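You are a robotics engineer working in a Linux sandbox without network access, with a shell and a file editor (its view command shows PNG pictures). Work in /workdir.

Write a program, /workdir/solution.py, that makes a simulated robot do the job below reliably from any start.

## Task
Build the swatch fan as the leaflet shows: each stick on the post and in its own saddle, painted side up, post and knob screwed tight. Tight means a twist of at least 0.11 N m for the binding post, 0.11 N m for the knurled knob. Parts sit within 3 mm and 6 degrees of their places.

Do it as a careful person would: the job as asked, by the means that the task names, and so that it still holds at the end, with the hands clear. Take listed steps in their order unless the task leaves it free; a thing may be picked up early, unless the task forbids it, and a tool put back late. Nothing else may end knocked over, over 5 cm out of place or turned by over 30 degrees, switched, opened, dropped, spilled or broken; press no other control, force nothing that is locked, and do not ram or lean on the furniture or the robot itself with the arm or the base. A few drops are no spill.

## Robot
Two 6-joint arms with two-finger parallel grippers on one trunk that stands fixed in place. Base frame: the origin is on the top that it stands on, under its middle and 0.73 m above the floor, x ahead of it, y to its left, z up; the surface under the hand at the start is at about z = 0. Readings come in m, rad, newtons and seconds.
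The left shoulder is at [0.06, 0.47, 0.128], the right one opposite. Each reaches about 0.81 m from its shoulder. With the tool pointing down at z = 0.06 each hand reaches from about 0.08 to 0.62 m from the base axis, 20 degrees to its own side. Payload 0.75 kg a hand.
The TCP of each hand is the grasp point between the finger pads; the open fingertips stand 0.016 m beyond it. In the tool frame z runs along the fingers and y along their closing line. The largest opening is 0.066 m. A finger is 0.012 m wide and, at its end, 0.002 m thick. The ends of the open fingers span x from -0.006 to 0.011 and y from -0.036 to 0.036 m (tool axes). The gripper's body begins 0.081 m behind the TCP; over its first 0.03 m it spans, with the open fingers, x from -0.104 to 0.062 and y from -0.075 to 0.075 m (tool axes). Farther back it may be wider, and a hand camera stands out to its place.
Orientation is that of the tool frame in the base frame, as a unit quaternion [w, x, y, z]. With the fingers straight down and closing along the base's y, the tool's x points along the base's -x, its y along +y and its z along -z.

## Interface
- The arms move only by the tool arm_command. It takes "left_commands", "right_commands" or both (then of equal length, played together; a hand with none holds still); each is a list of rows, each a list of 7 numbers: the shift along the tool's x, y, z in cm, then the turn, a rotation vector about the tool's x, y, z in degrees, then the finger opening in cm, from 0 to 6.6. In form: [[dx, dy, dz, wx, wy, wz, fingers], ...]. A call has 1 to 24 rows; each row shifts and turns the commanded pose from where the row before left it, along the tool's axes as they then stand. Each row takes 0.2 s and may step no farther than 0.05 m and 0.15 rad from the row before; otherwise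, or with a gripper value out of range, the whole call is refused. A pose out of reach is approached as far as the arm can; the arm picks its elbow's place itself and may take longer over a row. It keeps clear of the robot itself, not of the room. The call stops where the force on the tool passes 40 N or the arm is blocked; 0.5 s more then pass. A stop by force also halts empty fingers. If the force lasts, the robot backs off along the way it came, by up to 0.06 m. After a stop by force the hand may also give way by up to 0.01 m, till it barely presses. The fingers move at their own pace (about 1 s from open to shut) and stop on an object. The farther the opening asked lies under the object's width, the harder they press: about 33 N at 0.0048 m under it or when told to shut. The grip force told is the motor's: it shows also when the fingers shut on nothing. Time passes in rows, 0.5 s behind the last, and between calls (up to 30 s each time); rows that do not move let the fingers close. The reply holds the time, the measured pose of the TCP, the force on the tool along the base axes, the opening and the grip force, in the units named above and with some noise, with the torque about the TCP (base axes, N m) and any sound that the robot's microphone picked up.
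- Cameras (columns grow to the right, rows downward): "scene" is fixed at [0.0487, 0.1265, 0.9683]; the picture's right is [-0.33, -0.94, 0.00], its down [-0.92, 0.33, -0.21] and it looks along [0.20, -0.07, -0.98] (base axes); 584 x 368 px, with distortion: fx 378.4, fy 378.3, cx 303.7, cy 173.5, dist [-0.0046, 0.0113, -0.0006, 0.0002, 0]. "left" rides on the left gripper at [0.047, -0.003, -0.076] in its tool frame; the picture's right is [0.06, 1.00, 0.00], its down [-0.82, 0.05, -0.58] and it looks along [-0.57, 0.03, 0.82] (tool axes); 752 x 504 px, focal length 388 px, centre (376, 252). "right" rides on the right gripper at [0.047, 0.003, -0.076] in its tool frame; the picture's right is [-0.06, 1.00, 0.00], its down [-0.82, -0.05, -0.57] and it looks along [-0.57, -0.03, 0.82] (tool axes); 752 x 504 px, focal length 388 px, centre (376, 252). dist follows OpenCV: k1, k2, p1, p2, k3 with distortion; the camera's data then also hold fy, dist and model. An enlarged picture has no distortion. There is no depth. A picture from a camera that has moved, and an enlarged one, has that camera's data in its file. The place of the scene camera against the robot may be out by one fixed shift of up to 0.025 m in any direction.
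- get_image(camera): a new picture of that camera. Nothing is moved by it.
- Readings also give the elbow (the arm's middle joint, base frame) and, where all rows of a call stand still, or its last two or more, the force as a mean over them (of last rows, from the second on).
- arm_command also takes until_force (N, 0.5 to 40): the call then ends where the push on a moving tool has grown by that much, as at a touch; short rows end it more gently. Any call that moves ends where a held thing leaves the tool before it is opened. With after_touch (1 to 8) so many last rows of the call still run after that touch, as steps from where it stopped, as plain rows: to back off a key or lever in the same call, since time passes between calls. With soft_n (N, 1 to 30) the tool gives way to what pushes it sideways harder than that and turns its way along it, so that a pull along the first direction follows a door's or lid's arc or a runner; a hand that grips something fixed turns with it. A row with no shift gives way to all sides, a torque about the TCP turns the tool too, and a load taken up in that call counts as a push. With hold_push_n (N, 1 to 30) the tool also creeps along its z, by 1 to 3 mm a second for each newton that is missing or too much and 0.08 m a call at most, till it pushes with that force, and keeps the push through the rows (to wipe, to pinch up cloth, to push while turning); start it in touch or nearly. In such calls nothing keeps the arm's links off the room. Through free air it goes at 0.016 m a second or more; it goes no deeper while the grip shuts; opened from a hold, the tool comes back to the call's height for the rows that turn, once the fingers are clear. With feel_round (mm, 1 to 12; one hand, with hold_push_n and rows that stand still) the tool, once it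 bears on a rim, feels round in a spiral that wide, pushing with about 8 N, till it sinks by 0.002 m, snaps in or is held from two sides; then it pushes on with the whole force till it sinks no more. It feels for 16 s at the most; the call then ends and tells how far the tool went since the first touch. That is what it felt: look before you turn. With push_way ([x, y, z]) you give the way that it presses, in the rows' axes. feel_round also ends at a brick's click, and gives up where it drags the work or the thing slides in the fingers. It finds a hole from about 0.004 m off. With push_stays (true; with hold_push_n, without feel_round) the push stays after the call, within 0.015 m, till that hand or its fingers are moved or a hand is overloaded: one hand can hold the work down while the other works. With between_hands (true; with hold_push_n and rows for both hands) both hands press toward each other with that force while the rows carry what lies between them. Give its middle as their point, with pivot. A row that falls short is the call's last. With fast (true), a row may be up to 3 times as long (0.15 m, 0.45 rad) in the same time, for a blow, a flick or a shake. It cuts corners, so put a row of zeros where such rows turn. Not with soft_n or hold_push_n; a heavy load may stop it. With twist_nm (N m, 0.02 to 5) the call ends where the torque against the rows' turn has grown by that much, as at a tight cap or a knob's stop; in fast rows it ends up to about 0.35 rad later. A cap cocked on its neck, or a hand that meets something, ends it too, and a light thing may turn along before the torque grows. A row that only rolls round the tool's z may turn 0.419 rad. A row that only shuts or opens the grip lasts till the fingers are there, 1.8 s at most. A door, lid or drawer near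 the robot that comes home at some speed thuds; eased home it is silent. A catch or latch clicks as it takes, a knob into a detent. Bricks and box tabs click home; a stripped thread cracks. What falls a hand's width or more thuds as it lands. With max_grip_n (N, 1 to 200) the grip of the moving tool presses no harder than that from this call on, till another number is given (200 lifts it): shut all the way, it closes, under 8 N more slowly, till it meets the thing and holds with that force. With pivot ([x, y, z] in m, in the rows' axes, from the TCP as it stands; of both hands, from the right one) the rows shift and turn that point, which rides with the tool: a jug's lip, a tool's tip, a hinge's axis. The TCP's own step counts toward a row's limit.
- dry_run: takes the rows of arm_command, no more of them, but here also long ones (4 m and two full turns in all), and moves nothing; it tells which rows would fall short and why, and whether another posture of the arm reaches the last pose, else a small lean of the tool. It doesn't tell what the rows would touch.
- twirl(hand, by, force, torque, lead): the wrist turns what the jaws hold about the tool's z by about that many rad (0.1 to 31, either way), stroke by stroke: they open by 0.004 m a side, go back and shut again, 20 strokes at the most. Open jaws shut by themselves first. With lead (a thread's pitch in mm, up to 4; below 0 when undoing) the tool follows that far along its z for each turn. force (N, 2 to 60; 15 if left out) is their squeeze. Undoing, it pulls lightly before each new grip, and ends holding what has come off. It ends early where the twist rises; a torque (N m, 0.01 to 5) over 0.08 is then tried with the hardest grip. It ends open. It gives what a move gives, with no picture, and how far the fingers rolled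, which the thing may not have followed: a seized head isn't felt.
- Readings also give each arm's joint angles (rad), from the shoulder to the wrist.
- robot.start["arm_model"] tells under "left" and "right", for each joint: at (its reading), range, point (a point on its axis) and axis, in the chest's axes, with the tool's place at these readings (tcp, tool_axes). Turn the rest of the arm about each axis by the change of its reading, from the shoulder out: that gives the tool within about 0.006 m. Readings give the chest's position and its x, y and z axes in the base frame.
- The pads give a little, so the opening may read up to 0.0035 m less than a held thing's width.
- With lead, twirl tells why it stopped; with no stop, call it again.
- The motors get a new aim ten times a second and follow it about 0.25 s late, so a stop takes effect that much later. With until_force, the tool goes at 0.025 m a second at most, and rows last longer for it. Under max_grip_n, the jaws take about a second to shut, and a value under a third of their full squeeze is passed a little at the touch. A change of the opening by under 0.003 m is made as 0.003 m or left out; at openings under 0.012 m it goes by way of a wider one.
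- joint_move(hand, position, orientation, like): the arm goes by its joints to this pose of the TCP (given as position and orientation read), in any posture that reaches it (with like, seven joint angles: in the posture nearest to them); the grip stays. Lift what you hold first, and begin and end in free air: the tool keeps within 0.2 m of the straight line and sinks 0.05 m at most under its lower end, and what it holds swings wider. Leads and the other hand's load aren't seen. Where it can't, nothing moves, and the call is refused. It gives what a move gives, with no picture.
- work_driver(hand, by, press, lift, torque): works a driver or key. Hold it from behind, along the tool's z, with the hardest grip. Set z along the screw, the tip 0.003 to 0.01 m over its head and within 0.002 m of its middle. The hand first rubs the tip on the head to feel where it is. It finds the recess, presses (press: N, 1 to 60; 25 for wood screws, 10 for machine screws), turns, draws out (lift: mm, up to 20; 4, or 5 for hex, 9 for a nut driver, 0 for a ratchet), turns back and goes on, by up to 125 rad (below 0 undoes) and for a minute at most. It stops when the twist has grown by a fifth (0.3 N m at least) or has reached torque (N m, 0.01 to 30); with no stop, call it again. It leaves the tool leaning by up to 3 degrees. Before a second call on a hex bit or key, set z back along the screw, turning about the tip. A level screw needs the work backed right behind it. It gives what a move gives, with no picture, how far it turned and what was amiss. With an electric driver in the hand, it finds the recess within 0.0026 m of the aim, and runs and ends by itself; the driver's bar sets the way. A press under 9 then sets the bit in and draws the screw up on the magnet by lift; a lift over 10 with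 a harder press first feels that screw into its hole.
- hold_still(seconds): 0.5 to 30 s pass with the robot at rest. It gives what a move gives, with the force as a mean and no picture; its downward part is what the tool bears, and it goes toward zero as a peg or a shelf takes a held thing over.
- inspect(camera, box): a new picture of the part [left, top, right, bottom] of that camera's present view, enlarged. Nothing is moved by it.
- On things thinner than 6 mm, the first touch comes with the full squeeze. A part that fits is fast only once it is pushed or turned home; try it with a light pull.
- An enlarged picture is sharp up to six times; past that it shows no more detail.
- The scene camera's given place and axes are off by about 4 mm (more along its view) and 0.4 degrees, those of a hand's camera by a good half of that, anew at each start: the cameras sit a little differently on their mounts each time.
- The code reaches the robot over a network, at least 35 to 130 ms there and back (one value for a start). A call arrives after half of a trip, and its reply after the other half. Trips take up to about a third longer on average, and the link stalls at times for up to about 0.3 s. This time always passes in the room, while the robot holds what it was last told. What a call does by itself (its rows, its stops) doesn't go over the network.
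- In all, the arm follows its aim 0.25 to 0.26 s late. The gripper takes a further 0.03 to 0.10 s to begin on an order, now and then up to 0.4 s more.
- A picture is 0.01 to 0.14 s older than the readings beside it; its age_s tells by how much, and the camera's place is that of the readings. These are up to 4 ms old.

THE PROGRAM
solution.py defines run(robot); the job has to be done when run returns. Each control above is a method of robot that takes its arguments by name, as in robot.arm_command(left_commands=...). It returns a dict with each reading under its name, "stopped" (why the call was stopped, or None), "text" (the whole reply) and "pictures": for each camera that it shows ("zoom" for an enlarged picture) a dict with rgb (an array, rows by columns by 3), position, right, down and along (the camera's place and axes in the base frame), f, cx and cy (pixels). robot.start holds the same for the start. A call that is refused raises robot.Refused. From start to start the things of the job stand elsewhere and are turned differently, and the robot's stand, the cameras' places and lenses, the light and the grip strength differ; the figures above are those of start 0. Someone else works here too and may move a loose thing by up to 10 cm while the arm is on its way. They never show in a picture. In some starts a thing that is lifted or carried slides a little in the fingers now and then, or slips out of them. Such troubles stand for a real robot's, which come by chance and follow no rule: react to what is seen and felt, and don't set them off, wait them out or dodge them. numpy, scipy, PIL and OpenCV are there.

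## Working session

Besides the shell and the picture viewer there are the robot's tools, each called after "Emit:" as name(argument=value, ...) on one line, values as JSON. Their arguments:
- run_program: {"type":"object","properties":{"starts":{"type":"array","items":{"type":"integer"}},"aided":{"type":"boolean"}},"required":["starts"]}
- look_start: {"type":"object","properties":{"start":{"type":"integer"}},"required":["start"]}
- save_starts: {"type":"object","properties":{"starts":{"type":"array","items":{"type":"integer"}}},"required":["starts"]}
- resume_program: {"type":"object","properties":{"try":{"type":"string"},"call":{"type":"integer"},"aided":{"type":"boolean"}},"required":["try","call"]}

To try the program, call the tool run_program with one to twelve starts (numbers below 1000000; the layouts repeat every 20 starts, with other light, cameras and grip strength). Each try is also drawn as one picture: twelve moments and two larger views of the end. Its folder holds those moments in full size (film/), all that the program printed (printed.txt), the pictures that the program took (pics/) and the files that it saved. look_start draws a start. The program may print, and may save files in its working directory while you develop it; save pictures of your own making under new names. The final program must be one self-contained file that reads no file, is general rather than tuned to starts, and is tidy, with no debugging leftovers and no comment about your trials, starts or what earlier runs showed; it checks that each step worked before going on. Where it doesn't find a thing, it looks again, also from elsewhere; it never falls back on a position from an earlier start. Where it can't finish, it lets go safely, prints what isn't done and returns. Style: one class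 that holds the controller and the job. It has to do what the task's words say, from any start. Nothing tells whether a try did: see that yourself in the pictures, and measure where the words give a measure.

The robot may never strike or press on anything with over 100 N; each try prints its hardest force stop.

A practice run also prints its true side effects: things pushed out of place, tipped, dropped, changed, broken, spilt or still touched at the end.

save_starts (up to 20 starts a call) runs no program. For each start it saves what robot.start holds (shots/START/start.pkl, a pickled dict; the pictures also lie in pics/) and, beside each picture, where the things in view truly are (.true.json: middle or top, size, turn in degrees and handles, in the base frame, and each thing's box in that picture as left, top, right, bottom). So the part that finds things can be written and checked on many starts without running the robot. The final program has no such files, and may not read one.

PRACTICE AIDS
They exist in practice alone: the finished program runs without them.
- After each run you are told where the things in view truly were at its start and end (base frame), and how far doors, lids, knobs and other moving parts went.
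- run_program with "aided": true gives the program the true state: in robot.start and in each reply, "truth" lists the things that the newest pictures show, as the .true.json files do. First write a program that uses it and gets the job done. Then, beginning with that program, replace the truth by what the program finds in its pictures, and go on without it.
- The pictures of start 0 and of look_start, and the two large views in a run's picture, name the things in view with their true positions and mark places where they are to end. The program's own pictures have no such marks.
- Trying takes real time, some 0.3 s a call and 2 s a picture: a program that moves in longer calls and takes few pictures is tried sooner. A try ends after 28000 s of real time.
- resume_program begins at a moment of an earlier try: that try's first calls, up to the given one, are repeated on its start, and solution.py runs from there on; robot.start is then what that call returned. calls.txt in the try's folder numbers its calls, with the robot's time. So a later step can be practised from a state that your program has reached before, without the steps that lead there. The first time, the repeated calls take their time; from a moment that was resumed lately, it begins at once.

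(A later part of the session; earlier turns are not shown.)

Emit:
run_program(starts=[1014,1015,1016,1017,1018,1019,2020,2021,2022,2023,2024,2025])

```text
start 1014: the program ran to its end; ended at 1884 s after 1708 calls; force stops 0; side effects: none; picture: runs/073_start1014/film.png
truly, at the start (base frame, m): swatch stick middle [0.305, -0.128, 0.018], turned -101.0 degrees; swatch stick middle [0.342, 0.288, 0.018], turned 78.0 degrees; swatch stick middle [0.408, -0.149, 0.018], turned -101.0 degrees; swatch stick middle [0.239, 0.308, 0.018], turned 78.0 degrees; swatch stick middle [0.235, -0.113, 0.018], turned -103.0 degrees; swatch stick middle [0.375, 0.282, 0.018], turned 79.0 degrees; swatch stick middle [0.338, -0.134, 0.018], turned -103.0 degrees; swatch stick middle [0.272, 0.302, 0.018], turned 79.0 degrees; swatch stick middle [0.27, -0.121, 0.018], turned -102.0 degrees; swatch stick middle [0.408, 0.275, 0.018], turned 80.0 degrees; swatch stick middle [0.305, 0.295, 0.018], turned 80.0 degrees; swatch stick middle [0.373, -0.142, 0.018], turned -102.0 degrees; spacer collar middle [0.366, 0.089, 0.005], turned -158.0 degrees; binding post middle [0.148, 0.197, 0.009], turned 76.0 degrees; knurled knob middle [0.448, 0.163, 0.007], turned 161.0 degrees; fan stand middle [0.275, 0.065, 0.032], turned -90.0 degrees
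truly, at the end (base frame, m): swatch stick middle [0.258, 0.13, 0.027], turned 71.0 degrees; swatch stick middle [0.271, 0.123, 0.03], turned 56.0 degrees; swatch stick middle [0.282, 0.114, 0.033], turned 43.0 degrees; swatch stick middle [0.291, 0.102, 0.036], turned 29.0 degrees; swatch stick middle [0.297, 0.088, 0.039], turned 14.0 degrees; swatch stick middle [0.299, 0.073, 0.042], turned 0.0 degrees; swatch stick middle [0.296, 0.059, 0.045], turned -13.0 degrees; swatch stick middle [0.291, 0.045, 0.048], turned -27.0 degrees; swatch stick middle [0.283, 0.034, 0.051], turned -41.0 degrees; swatch stick middle [0.272, 0.024, 0.055], turned -55.0 degrees; swatch stick middle [0.258, 0.017, 0.058], turned -69.0 degrees; swatch stick middle [0.245, 0.014, 0.061], turned -84.0 degrees; spacer collar middle [0.238, 0.074, 0.064], turned 176.0 degrees; binding post middle [0.238, 0.073, 0.046], turned 1.0 degrees; knurled knob middle [0.238, 0.073, 0.078], turned 148.0 degrees; open polish bottle middle [0.269, -0.35, 0.033], turned -78.0 degrees
Setback: the post is not where it was
The post is screwed down with a twist of 0.23 N m.
Setback: the collar is not where it was
Setback: the brown does not go on
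The knob is screwed down with a twist of 0.25 N m.
The fan is built.

start 1015: the program ran to its end; ended at 1474 s after 1412 calls; force stops 0; side effects: none; picture: runs/073_start1015/film.png
truly, at the start (base frame, m): swatch stick middle [0.201, -0.224, 0.018], turned -75.0 degrees; swatch stick middle [0.15, 0.26, 0.018], turned 109.0 degrees; swatch stick middle [0.302, -0.198, 0.018], turned -75.0 degrees; swatch stick middle [0.051, 0.225, 0.018], turned 109.0 degrees; swatch stick middle [0.131, -0.242, 0.018], turned -77.0 degrees; swatch stick middle [0.182, 0.272, 0.018], turned 110.0 degrees; swatch stick middle [0.232, -0.216, 0.018], turned -77.0 degrees; swatch stick middle [0.083, 0.236, 0.018], turned 110.0 degrees; swatch stick middle [0.166, -0.233, 0.018], turned -76.0 degrees; swatch stick middle [0.214, 0.283, 0.018], turned 111.0 degrees; swatch stick middle [0.115, 0.248, 0.018], turned 111.0 degrees; swatch stick middle [0.267, -0.207, 0.018], turned -76.0 degrees; spacer collar middle [0.37, 0.01, 0.005], turned -99.0 degrees; binding post middle [0.105, -0.016, 0.008], turned 63.0 degrees; knurled knob middle [0.333, -0.038, 0.007], turned 34.0 degrees; leaflet middle [0.496, 0.02, 0.133], turned -90.0 degrees
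truly, at the end (base frame, m): swatch stick middle [0.215, 0.083, 0.027], turned 68.0 degrees; swatch stick middle [0.229, 0.076, 0.03], turned 54.0 degrees; swatch stick middle [0.239, 0.066, 0.033], turned 41.0 degrees; swatch stick middle [0.247, 0.054, 0.036], turned 27.0 degrees; swatch stick middle [0.252, 0.04, 0.039], turned 12.0 degrees; swatch stick middle [0.253, 0.025, 0.042], turned -1.0 degrees; swatch stick middle [0.251, 0.011, 0.045], turned -16.0 degrees; swatch stick middle [0.245, -0.002, 0.048], turned -30.0 degrees; swatch stick middle [0.237, -0.014, 0.051], turned -44.0 degrees; swatch stick middle [0.226, -0.023, 0.055], turned -57.0 degrees; swatch stick middle [0.212, -0.029, 0.058], turned -71.0 degrees; swatch stick middle [0.198, -0.032, 0.061], turned -85.0 degrees; spacer collar middle [0.194, 0.027, 0.064], turned 173.0 degrees; binding post middle [0.194, 0.027, 0.046], turned 17.0 degrees; knurled knob middle [0.194, 0.027, 0.078], turned 100.0 degrees; header sign middle [0.355, -0.395, 0.064], turned -90.0 degrees
The post is screwed down with a twist of 0.23 N m.
The knob is screwed down with a twist of 0.27 N m.
The fan is built.

start 1016: the program ran to its end; ended at 1407 s after 1310 calls; force stops 0; side effects: none; picture: runs/073_start1016/film.png
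truly, at the start (base frame, m): swatch stick middle [0.179, -0.151, 0.018], turned -67.0 degrees; swatch stick middle [0.302, 0.322, 0.018], turned 79.0 degrees; swatch stick middle [0.276, -0.112, 0.018], turned -67.0 degrees; swatch stick middle [0.199, 0.341, 0.018], turned 79.0 degrees; swatch stick middle [0.112, -0.178, 0.018], turned -69.0 degrees; swatch stick middle [0.336, 0.316, 0.018], turned 80.0 degrees; swatch stick middle [0.209, -0.139, 0.018], turned -69.0 degrees; swatch stick middle [0.232, 0.335, 0.018], turned 80.0 degrees; swatch stick middle [0.145, -0.165, 0.018], turned -68.0 degrees; swatch stick middle [0.369, 0.31, 0.018], turned 81.0 degrees; swatch stick middle [0.266, 0.329, 0.018], turned 81.0 degrees; swatch stick middle [0.243, -0.126, 0.018], turned -68.0 degrees; spacer collar middle [0.158, 0.149, 0.005], turned 158.0 degrees; binding post middle [0.415, 0.081, 0.008], turned 14.0 degrees; knurled knob middle [0.403, 0.171, 0.007], turned 125.0 degrees; fan stand middle [0.275, 0.065, 0.032], turned -90.0 degrees
truly, at the end (base frame, m): swatch stick middle [0.265, 0.133, 0.027], turned 67.0 degrees; swatch stick middle [0.277, 0.126, 0.03], turned 53.0 degrees; swatch stick middle [0.288, 0.117, 0.033], turned 39.0 degrees; swatch stick middle [0.296, 0.104, 0.036], turned 25.0 degrees; swatch stick middle [0.3, 0.09, 0.039], turned 11.0 degrees; swatch stick middle [0.301, 0.075, 0.042], turned -3.0 degrees; swatch stick middle [0.299, 0.061, 0.045], turned -17.0 degrees; swatch stick middle [0.293, 0.047, 0.048], turned -31.0 degrees; swatch stick middle [0.284, 0.036, 0.051], turned -46.0 degrees; swatch stick middle [0.272, 0.028, 0.055], turned -60.0 degrees; swatch stick middle [0.259, 0.022, 0.058], turned -74.0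 degrees; swatch stick middle [0.244, 0.02, 0.061], turned -88.0 degrees; spacer collar middle [0.242, 0.079, 0.064], turned 169.0 degrees; binding post middle [0.242, 0.079, 0.046], turned -99.0 degrees; knurled knob middle [0.242, 0.079, 0.078], turned 47.0 degrees; open polish bottle middle [0.269, -0.35, 0.033], turned -78.0 degrees
The post is screwed down with a twist of 0.23 N m.
The knob is screwed down with a twist of 0.22 N m.
The fan is built.

start 1017: the program ran to its end; ended at 1553 s after 1388 calls; force stops 0; side effects: none; picture: runs/073_start1017/film.png
truly, at the start (base frame, m): swatch stick middle [0.251, -0.19, 0.018], turned -88.0 degrees; swatch stick middle [0.25, 0.204, 0.018], turned 79.0 degrees; swatch stick middle [0.356, -0.188, 0.018], turned -88.0 degrees; swatch stick middle [0.146, 0.222, 0.018], turned 79.0 degrees; swatch stick middle [0.179, -0.192, 0.018], turned -90.0 degrees; swatch stick middle [0.283, 0.198, 0.018], turned 80.0 degrees; swatch stick middle [0.284, -0.19, 0.018], turned -90.0 degrees; swatch stick middle [0.18, 0.216, 0.018], turned 80.0 degrees; swatch stick middle [0.215, -0.191, 0.018], turned -89.0 degrees; swatch stick middle [0.316, 0.192, 0.018], turned 81.0 degrees; swatch stick middle [0.213, 0.21, 0.018], turned 81.0 degrees; swatch stick middle [0.32, -0.189, 0.018], turned -89.0 degrees; spacer collar middle [0.117, 0.048, 0.005], turned 149.0 degrees; binding post middle [0.348, 0.084, 0.009], turned 62.0 degrees; knurled knob middle [0.072, -0.081, 0.007], turned -42.0 degrees; stick rest middle [0.267, -0.188, 0.008], turned -89.0 degrees
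truly, at the end (base frame, m): swatch stick middle [0.209, 0.077, 0.027], turned 72.0 degrees; swatch stick middle [0.222, 0.072, 0.03], turned 58.0 degrees; swatch stick middle [0.234, 0.063, 0.033], turned 44.0 degrees; swatch stick middle [0.243, 0.05, 0.036], turned 30.0 degrees; swatch stick middle [0.247, 0.037, 0.039], turned 16.0 degrees; swatch stick middle [0.25, 0.022, 0.042], turned 2.0 degrees; swatch stick middle [0.249, 0.008, 0.045], turned -13.0 degrees; swatch stick middle [0.244, -0.005, 0.048], turned -26.0 degrees; swatch stick middle [0.236, -0.018, 0.051], turned -40.0 degrees; swatch stick middle [0.225, -0.028, 0.055], turned -54.0 degrees; swatch stick middle [0.212, -0.035, 0.058], turned -68.0 degrees; swatch stick middle [0.199, -0.038, 0.061], turned -82.0 degrees; spacer collar middle [0.19, 0.021, 0.064], turned 96.0 degrees; binding post middle [0.191, 0.021, 0.046], turned 117.0 degrees; knurled knob middle [0.191, 0.021, 0.078], turned -60.0 degrees; header sign middle [0.355, -0.395, 0.064], turned -90.0 degrees
The post is screwed down with a twist of 0.20 N m.
Setback: a part has slipped out of the fingers
The knob is screwed down with a twist of 0.20 N m.
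The fan is built.

start 1018: the program ran to its end; ended at 1629 s after 1415 calls; force stops 0; side effects: none; picture: runs/073_start1018/film.png
truly, at the start (base frame, m): swatch stick middle [0.347, -0.135, 0.018], turned -78.0 degrees; swatch stick middle [0.24, 0.26, 0.018], turned 84.0 degrees; swatch stick middle [0.45, -0.115, 0.018], turned -78.0 degrees; swatch stick middle [0.135, 0.269, 0.018], turned 84.0 degrees; swatch stick middle [0.276, -0.148, 0.018], turned -80.0 degrees; swatch stick middle [0.274, 0.257, 0.018], turned 85.0 degrees; swatch stick middle [0.38, -0.129, 0.018], turned -80.0 degrees; swatch stick middle [0.169, 0.267, 0.018], turned 85.0 degrees; swatch stick middle [0.312, -0.142, 0.018], turned -79.0 degrees; swatch stick middle [0.307, 0.254, 0.018], turned 86.0 degrees; swatch stick middle [0.203, 0.264, 0.018], turned 86.0 degrees; swatch stick middle [0.415, -0.122, 0.018], turned -79.0 degrees; spacer collar middle [0.386, 0.063, 0.005], turned 34.0 degrees; binding post middle [0.451, 0.215, 0.009], turned -125.0 degrees; knurled knob middle [0.099, 0.029, 0.007], turned 21.0 degrees; stick rest middle [0.363, -0.13, 0.008], turned -79.0 degrees
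truly, at the end (base frame, m): swatch stick middle [0.259, 0.125, 0.027], turned 75.0 degrees; swatch stick middle [0.272, 0.12, 0.03], turned 63.0 degrees; swatch stick middle [0.284, 0.111, 0.033], turned 48.0 degrees; swatch stick middle [0.294, 0.1, 0.036], turned 34.0 degrees; swatch stick middle [0.3, 0.087, 0.039], turned 21.0 degrees; swatch stick middle [0.303, 0.073, 0.042], turned 6.0 degrees; swatch stick middle [0.303, 0.058, 0.045], turned -8.0 degrees; swatch stick middle [0.3, 0.044, 0.048], turned -22.0 degrees; swatch stick middle [0.292, 0.032, 0.051], turned -36.0 degrees; swatch stick middle [0.282, 0.021, 0.055], turned -50.0 degrees; swatch stick middle [0.27, 0.013, 0.058], turned -64.0 degrees; swatch stick middle [0.256, 0.008, 0.061], turned -78.0 degrees; spacer collar middle [0.243, 0.067, 0.064], turned -68.0 degrees; binding post middle [0.244, 0.066, 0.046], turned 106.0 degrees; knurled knob middle [0.244, 0.066, 0.078], turned -113.0 degrees; open polish bottle middle [0.269, -0.35, 0.033], turned -78.0 degrees
The post is screwed down with a twist of 0.22 N m.
Setback: the blue is not where it was
The knob is screwed down with a twist of 0.22 N m.
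The fan is built.

start 1019: the program ran to its end; ended at 1990 s after 1733 calls; force stops 0; side effects: none; picture: runs/073_start1019/film.png
truly, at the start (base frame, m): swatch stick middle [0.3, -0.083, 0.018], turned -82.0 degrees; swatch stick middle [0.299, 0.331, 0.018], turned 110.0 degrees; swatch stick middle [0.404, -0.069, 0.018], turned -82.0 degrees; swatch stick middle [0.201, 0.294, 0.018], turned 110.0 degrees; swatch stick middle [0.229, -0.092, 0.018], turned -84.0 degrees; swatch stick middle [0.331, 0.343, 0.018], turned 111.0 degrees; swatch stick middle [0.333, -0.079, 0.018], turned -84.0 degrees; swatch stick middle [0.232, 0.306, 0.018], turned 111.0 degrees; swatch stick middle [0.265, -0.087, 0.018], turned -83.0 degrees; swatch stick middle [0.362, 0.355, 0.018], turned 112.0 degrees; swatch stick middle [0.264, 0.318, 0.018], turned 112.0 degrees; swatch stick middle [0.369, -0.074, 0.018], turned -83.0 degrees; spacer collar middle [0.351, 0.046, 0.005], turned 42.0 degrees; binding post middle [0.089, 0.315, 0.008], turned 129.0 degrees; knurled knob middle [0.332, 0.136, 0.007], turned -50.0 degrees; stick rest middle [0.316, -0.079, 0.008], turned -83.0 degrees
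truly, at the end (base frame, m): swatch stick middle [0.212, 0.184, 0.027], turned 67.0 degrees; swatch stick middle [0.225, 0.176, 0.03], turned 54.0 degrees; swatch stick middle [0.235, 0.166, 0.033], turned 39.0 degrees; swatch stick middle [0.243, 0.154, 0.036], turned 26.0 degrees; swatch stick middle [0.248, 0.14, 0.039], turned 11.0 degrees; swatch stick middle [0.249, 0.125, 0.042], turned -3.0 degrees; swatch stick middle [0.247, 0.111, 0.045], turned -17.0 degrees; swatch stick middle [0.241, 0.098, 0.048], turned -31.0 degrees; swatch stick middle [0.232, 0.086, 0.051], turned -45.0 degrees; swatch stick middle [0.22, 0.077, 0.055], turned -58.0 degrees; swatch stick middle [0.207, 0.072, 0.058], turned -72.0 degrees; swatch stick middle [0.193, 0.069, 0.061], turned -86.0 degrees; binding post middle [0.19, 0.128, 0.046], turned 30.0 degrees; knurled knob middle [0.19, 0.128, 0.078], turned -68.0 degrees; header sign middle [0.355, -0.295, 0.064], turned -90.0 degrees; open polish bottle middle [0.285, -0.335, 0.033], turned -82.0 degrees
The post is screwed down with a twist of 0.16 N m.
Setback: a part has slipped out of the fingers
The knob is screwed down with a twist of 0.17 N m.
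The fan is built.

start 2020: the program ran to its end; ended at 1309 s after 1264 calls; force stops 0; side effects: none; picture: runs/073_start2020/film.png
truly, at the start (base frame, m): swatch stick middle [0.25, -0.166, 0.018], turned -74.0 degrees; swatch stick middle [0.35, 0.322, 0.018], turned 83.0 degrees; swatch stick middle [0.352, -0.139, 0.018], turned -74.0 degrees; swatch stick middle [0.245, 0.333, 0.018], turned 83.0 degrees; swatch stick middle [0.181, -0.184, 0.018], turned -76.0 degrees; swatch stick middle [0.384, 0.319, 0.018], turned 84.0 degrees; swatch stick middle [0.282, -0.157, 0.018], turned -76.0 degrees; swatch stick middle [0.279, 0.329, 0.018], turned 84.0 degrees; swatch stick middle [0.216, -0.175, 0.018], turned -75.0 degrees; swatch stick middle [0.417, 0.316, 0.018], turned 85.0 degrees; swatch stick middle [0.313, 0.326, 0.018], turned 85.0 degrees; swatch stick middle [0.317, -0.148, 0.018], turned -75.0 degrees; spacer collar middle [0.435, 0.037, 0.005], turned -106.0 degrees; binding post middle [0.14, 0.286, 0.009], turned 63.0 degrees; knurled knob middle [0.415, 0.192, 0.007], turned 21.0 degrees; fan stand middle [0.275, 0.065, 0.032], turned -90.0 degrees
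truly, at the end (base frame, m): swatch stick middle [0.259, 0.127, 0.027], turned 74.0 degrees; swatch stick middle [0.272, 0.122, 0.03], turned 60.0 degrees; swatch stick middle [0.283, 0.113, 0.033], turned 46.0 degrees; swatch stick middle [0.293, 0.102, 0.036], turned 32.0 degrees; swatch stick middle [0.3, 0.088, 0.039], turned 17.0 degrees; swatch stick middle [0.302, 0.074, 0.042], turned 4.0 degrees; swatch stick middle [0.3, 0.059, 0.045], turned -10.0 degrees; swatch stick middle [0.297, 0.045, 0.048], turned -24.0 degrees; swatch stick middle [0.289, 0.033, 0.051], turned -38.0 degrees; swatch stick middle [0.278, 0.022, 0.055], turned -53.0 degrees; swatch stick middle [0.266, 0.015, 0.058], turned -66.0 degrees; swatch stick middle [0.252, 0.011, 0.061], turned -80.0 degrees; spacer collar middle [0.241, 0.07, 0.064], turned -150.0 degrees; binding post middle [0.242, 0.07, 0.046], turned 5.0 degrees; knurled knob middle [0.242, 0.07, 0.078], turned -32.0 degrees; open polish bottle middle [0.269, -0.35, 0.033], turned -78.0 degrees
The post is screwed down with a twist of 0.24 N m.
The knob is screwed down with a twist of 0.23 N m.
The fan is built.

start 2021: the program ran to its end; ended at 1453 s after 1360 calls; force stops 0; side effects: none; picture: runs/073_start2021/film.png
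truly, at the start (base frame, m): swatch stick middle [0.235, -0.277, 0.018], turned -89.0 degrees; swatch stick middle [0.245, 0.166, 0.018], turned 73.0 degrees; swatch stick middle [0.34, -0.277, 0.018], turned -89.0 degrees; swatch stick middle [0.144, 0.195, 0.018], turned 73.0 degrees; swatch stick middle [0.163, -0.278, 0.018], turned -91.0 degrees; swatch stick middle [0.278, 0.157, 0.018], turned 74.0 degrees; swatch stick middle [0.268, -0.277, 0.018], turned -91.0 degrees; swatch stick middle [0.176, 0.186, 0.018], turned 74.0 degrees; swatch stick middle [0.199, -0.278, 0.018], turned -90.0 degrees; swatch stick middle [0.31, 0.148, 0.018], turned 75.0 degrees; swatch stick middle [0.209, 0.176, 0.018], turned 75.0 degrees; swatch stick middle [0.304, -0.277, 0.018], turned -90.0 degrees; spacer collar middle [0.093, -0.017, 0.005], turned 171.0 degrees; binding post middle [0.143, -0.064, 0.008], turned 117.0 degrees; knurled knob middle [0.141, -0.152, 0.007], turned -3.0 degrees; fan stand middle [0.275, -0.035, 0.032], turned -90.0 degrees
truly, at the end (base frame, m): swatch stick middle [0.257, 0.026, 0.027], turned 76.0 degrees; swatch stick middle [0.271, 0.02, 0.03], turned 62.0 degrees; swatch stick middle [0.283, 0.012, 0.033], turned 48.0 degrees; swatch stick middle [0.292, 0.0, 0.036], turned 33.0 degrees; swatch stick middle [0.298, -0.013, 0.039], turned 19.0 degrees; swatch stick middle [0.302, -0.027, 0.042], turned 6.0 degrees; swatch stick middle [0.301, -0.041, 0.045], turned -9.0 degrees; swatch stick middle [0.298, -0.056, 0.048], turned -22.0 degrees; swatch stick middle [0.29, -0.068, 0.051], turned -37.0 degrees; swatch stick middle [0.28, -0.078, 0.055], turned -51.0 degrees; swatch stick middle [0.267, -0.087, 0.058], turned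 -64.0 degrees; swatch stick middle [0.254, -0.092, 0.061], turned -78.0 degrees; spacer collar middle [0.242, -0.033, 0.064], turned 91.0 degrees; binding post middle [0.242, -0.033, 0.046], turned -7.0 degrees; knurled knob middle [0.242, -0.033, 0.078], turned -12.0 degrees; open polish bottle middle [0.269, -0.45, 0.033], turned -78.0 degrees
The post is screwed down with a twist of 0.26 N m.
The knob is screwed down with a twist of 0.23 N m.
The fan is built.

start 2022: the program ran to its end; ended at 1609 s after 1414 calls; force stops 0; side effects: none; picture: runs/073_start2022/film.png
truly, at the start (base frame, m): swatch stick middle [0.194, -0.277, 0.018], turned -90.0 degrees; swatch stick middle [0.198, 0.176, 0.018], turned 67.0 degrees; swatch stick middle [0.299, -0.278, 0.018], turned -90.0 degrees; swatch stick middle [0.1, 0.214, 0.018], turned 67.0 degrees; swatch stick middle [0.122, -0.276, 0.018], turned -92.0 degrees; swatch stick middle [0.229, 0.163, 0.018], turned 68.0 degrees; swatch stick middle [0.227, -0.277, 0.018], turned -92.0 degrees; swatch stick middle [0.132, 0.202, 0.018], turned 68.0 degrees; swatch stick middle [0.158, -0.276, 0.018], turned -91.0 degrees; swatch stick middle [0.261, 0.15, 0.018], turned 69.0 degrees; swatch stick middle [0.163, 0.189, 0.018], turned 69.0 degrees; swatch stick middle [0.263, -0.278, 0.018], turned -91.0 degrees; spacer collar middle [0.119, -0.02, 0.005], turned -75.0 degrees; binding post middle [0.281, -0.153, 0.009], turned 124.0 degrees; knurled knob middle [0.33, 0.02, 0.007], turned 18.0 degrees; leaflet middle [0.525, 0.042, 0.133], turned -99.0 degrees
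truly, at the end (base frame, m): swatch stick middle [0.211, 0.026, 0.027], turned 74.0 degrees; swatch stick middle [0.224, 0.02, 0.03], turned 60.0 degrees; swatch stick middle [0.235, 0.011, 0.033], turned 45.0 degrees; swatch stick middle [0.244, -0.001, 0.036], turned 32.0 degrees; swatch stick middle [0.251, -0.013, 0.039], turned 18.0 degrees; swatch stick middle [0.253, -0.028, 0.042], turned 4.0 degrees; swatch stick middle [0.253, -0.041, 0.045], turned -10.0 degrees; swatch stick middle [0.248, -0.056, 0.048], turned -24.0 degrees; swatch stick middle [0.241, -0.068, 0.051], turned -38.0 degrees; swatch stick middle [0.23, -0.079, 0.055], turned -52.0 degrees; swatch stick middle [0.218, -0.086, 0.058], turned -66.0 degrees; swatch stick middle [0.203, -0.09, 0.061], turned -80.0 degrees; spacer collar middle [0.194, -0.031, 0.064], turned -14.0 degrees; binding post middle [0.194, -0.031, 0.046], turned -179.0 degrees; knurled knob middle [0.194, -0.031, 0.078], turned 71.0 degrees; header sign middle [0.355, -0.445, 0.064], turned -90.0 degrees
The post is screwed down with a twist of 0.20 N m.
Setback: the grey is not where it was
The knob is screwed down with a twist of 0.23 N m.
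The fan is built.

start 2023: the program ran to its end; ended at 1553 s after 1487 calls; force stops 0; side effects: none; picture: runs/073_start2023/film.png
truly, at the start (base frame, m): swatch stick middle [0.229, -0.113, 0.018], turned -93.0 degrees; swatch stick middle [0.269, 0.333, 0.018], turned 86.0 degrees; swatch stick middle [0.334, -0.12, 0.018], turned -93.0 degrees; swatch stick middle [0.164, 0.339, 0.018], turned 86.0 degrees; swatch stick middle [0.157, -0.109, 0.018], turned -95.0 degrees; swatch stick middle [0.303, 0.332, 0.018], turned 87.0 degrees; swatch stick middle [0.262, -0.116, 0.018], turned -95.0 degrees; swatch stick middle [0.198, 0.337, 0.018], turned 87.0 degrees; swatch stick middle [0.193, -0.111, 0.018], turned -94.0 degrees; swatch stick middle [0.336, 0.33, 0.018], turned 88.0 degrees; swatch stick middle [0.232, 0.335, 0.018], turned 88.0 degrees; swatch stick middle [0.298, -0.118, 0.018], turned -94.0 degrees; spacer collar middle [0.379, 0.101, 0.005], turned 142.0 degrees; binding post middle [0.507, 0.369, 0.008], turned 72.0 degrees; knurled knob middle [0.112, 0.196, 0.007], turned -7.0 degrees; stick rest middle [0.246, -0.113, 0.008], turned -94.0 degrees
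truly, at the end (base frame, m): swatch stick middle [0.259, 0.176, 0.027], turned 72.0 degrees; swatch stick middle [0.271, 0.17, 0.03], turned 57.0 degrees; swatch stick middle [0.283, 0.161, 0.033], turned 44.0 degrees; swatch stick middle [0.292, 0.15, 0.036], turned 30.0 degrees; swatch stick middle [0.297, 0.136, 0.039], turned 16.0 degrees; swatch stick middle [0.3, 0.122, 0.042], turned 1.0 degrees; swatch stick middle [0.299, 0.107, 0.045], turned -12.0 degrees; swatch stick middle [0.294, 0.093, 0.048], turned -26.0 degrees; swatch stick middle [0.286, 0.081, 0.051], turned -40.0 degrees; swatch stick middle [0.275, 0.07, 0.055], turned -54.0 degrees; swatch stick middle [0.262, 0.064, 0.058], turned -68.0 degrees; swatch stick middle [0.248, 0.061, 0.061], turned -82.0 degrees; spacer collar middle [0.24, 0.12, 0.064], turned 52.0 degrees; binding post middle [0.24, 0.12, 0.046], turned 117.0 degrees; knurled knob middle [0.24, 0.12, 0.078], turned 3.0 degrees; open polish bottle middle [0.335, -0.335, 0.033], turned -82.0 degrees
The post is screwed down with a twist of 0.23 N m.
Setback: the brown does not go on
The knob is screwed down with a twist of 0.26 N m.
The fan is built.

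start 2024: the program ran to its end; ended at 1349 s after 1245 calls; force stops 0; side effects: none; picture: runs/073_start2024/film.png
truly, at the start (base frame, m): swatch stick middle [0.126, -0.192, 0.018], turned -102.0 degrees; swatch stick middle [0.206, 0.25, 0.018], turned 75.0 degrees; swatch stick middle [0.228, -0.216, 0.018], turned -102.0 degrees; swatch stick middle [0.104, 0.274, 0.018], turned 75.0 degrees; swatch stick middle [0.056, -0.176, 0.018], turned -104.0 degrees; swatch stick middle [0.239, 0.242, 0.018], turned 76.0 degrees; swatch stick middle [0.158, -0.2, 0.018], turned -104.0 degrees; swatch stick middle [0.137, 0.266, 0.018], turned 76.0 degrees; swatch stick middle [0.091, -0.184, 0.018], turned -103.0 degrees; swatch stick middle [0.272, 0.234, 0.018], turned 77.0 degrees; swatch stick middle [0.17, 0.258, 0.018], turned 77.0 degrees; swatch stick middle [0.193, -0.208, 0.018], turned -103.0 degrees; spacer collar middle [0.333, -0.222, 0.005], turned -15.0 degrees; binding post middle [0.442, 0.293, 0.008], turned 151.0 degrees; knurled knob middle [0.357, -0.046, 0.007], turned 59.0 degrees; leaflet middle [0.497, 0.004, 0.133], turned -92.0 degrees
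truly, at the end (base frame, m): swatch stick middle [0.205, 0.073, 0.027], turned 77.0 degrees; swatch stick middle [0.22, 0.068, 0.03], turned 63.0 degrees; swatch stick middle [0.231, 0.06, 0.033], turned 49.0 degrees; swatch stick middle [0.241, 0.049, 0.036], turned 35.0 degrees; swatch stick middle [0.248, 0.036, 0.039], turned 21.0 degrees; swatch stick middle [0.251, 0.022, 0.042], turned 7.0 degrees; swatch stick middle [0.252, 0.008, 0.045], turned -7.0 degrees; swatch stick middle [0.248, -0.007, 0.048], turned -21.0 degrees; swatch stick middle [0.24, -0.019, 0.051], turned -35.0 degrees; swatch stick middle [0.231, -0.03, 0.055], turned -49.0 degrees; swatch stick middle [0.219, -0.038, 0.058], turned -62.0 degrees; swatch stick middle [0.205, -0.044, 0.061], turned -77.0 degrees; spacer collar middle [0.191, 0.015, 0.064], turned 25.0 degrees; binding post middle [0.192, 0.015, 0.046], turned 21.0 degrees; knurled knob middle [0.192, 0.015, 0.078], turned -35.0 degrees; header sign middle [0.355, -0.395, 0.064], turned -90.0 degrees
The post is screwed down with a twist of 0.23 N m.
The knob is screwed down with a twist of 0.24 N m.
The fan is built.

start 2025: the program ran to its end; ended at 1468 s after 1400 calls; force stops 0; side effects: none; picture: runs/073_start2025/film.png
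truly, at the start (base frame, m): swatch stick middle [0.243, -0.24, 0.018], turned -71.0 degrees; swatch stick middle [0.285, 0.201, 0.018], turned 120.0 degrees; swatch stick middle [0.343, -0.208, 0.018], turned -71.0 degrees; swatch stick middle [0.196, 0.146, 0.018], turned 120.0 degrees; swatch stick middle [0.175, -0.262, 0.018], turned -73.0 degrees; swatch stick middle [0.314, 0.219, 0.018], turned 121.0 degrees; swatch stick middle [0.274, -0.23, 0.018], turned -73.0 degrees; swatch stick middle [0.225, 0.164, 0.018], turned 121.0 degrees; swatch stick middle [0.209, -0.251, 0.018], turned -72.0 degrees; swatch stick middle [0.343, 0.236, 0.018], turned 122.0 degrees; swatch stick middle [0.254, 0.182, 0.018], turned 122.0 degrees; swatch stick middle [0.309, -0.219, 0.018], turned -72.0 degrees; spacer collar middle [0.436, -0.293, 0.005], turned -101.0 degrees; binding post middle [0.363, 0.02, 0.009], turned 59.0 degrees; knurled knob middle [0.104, 0.029, 0.007], turned 134.0 degrees; stick rest middle [0.258, -0.233, 0.008], turned -72.0 degrees
truly, at the end (base frame, m): swatch stick middle [0.199, 0.016, 0.027], turned 82.0 degrees; swatch stick middle [0.214, 0.012, 0.03], turned 68.0 degrees; swatch stick middle [0.226, 0.006, 0.033], turned 54.0 degrees; swatch stick middle [0.237, -0.005, 0.036], turned 40.0 degrees; swatch stick middle [0.244, -0.017, 0.039], turned 26.0 degrees; swatch stick middle [0.25, -0.031, 0.042], turned 12.0 degrees; swatch stick middle [0.252, -0.046, 0.045], turned -2.0 degrees; swatch stick middle [0.249, -0.06, 0.048], turned -16.0 degrees; swatch stick middle [0.244, -0.073, 0.051], turned -30.0 degrees; swatch stick middle [0.235, -0.085, 0.055], turned -44.0 degrees; swatch stick middle [0.223, -0.094, 0.058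], turned -58.0 degrees; swatch stick middle [0.21, -0.099, 0.061], turned -71.0 degrees; spacer collar middle [0.191, -0.043, 0.064], turned -75.0 degrees; binding post middle [0.191, -0.043, 0.046], turned 89.0 degrees; knurled knob middle [0.191, -0.043, 0.078], turned 94.0 degrees; header sign middle [0.355, -0.445, 0.064], turned -90.0 degrees
The post is screwed down with a twist of 0.23 N m.
The knob is screwed down with a twist of 0.23 N m.
The fan is built.
```

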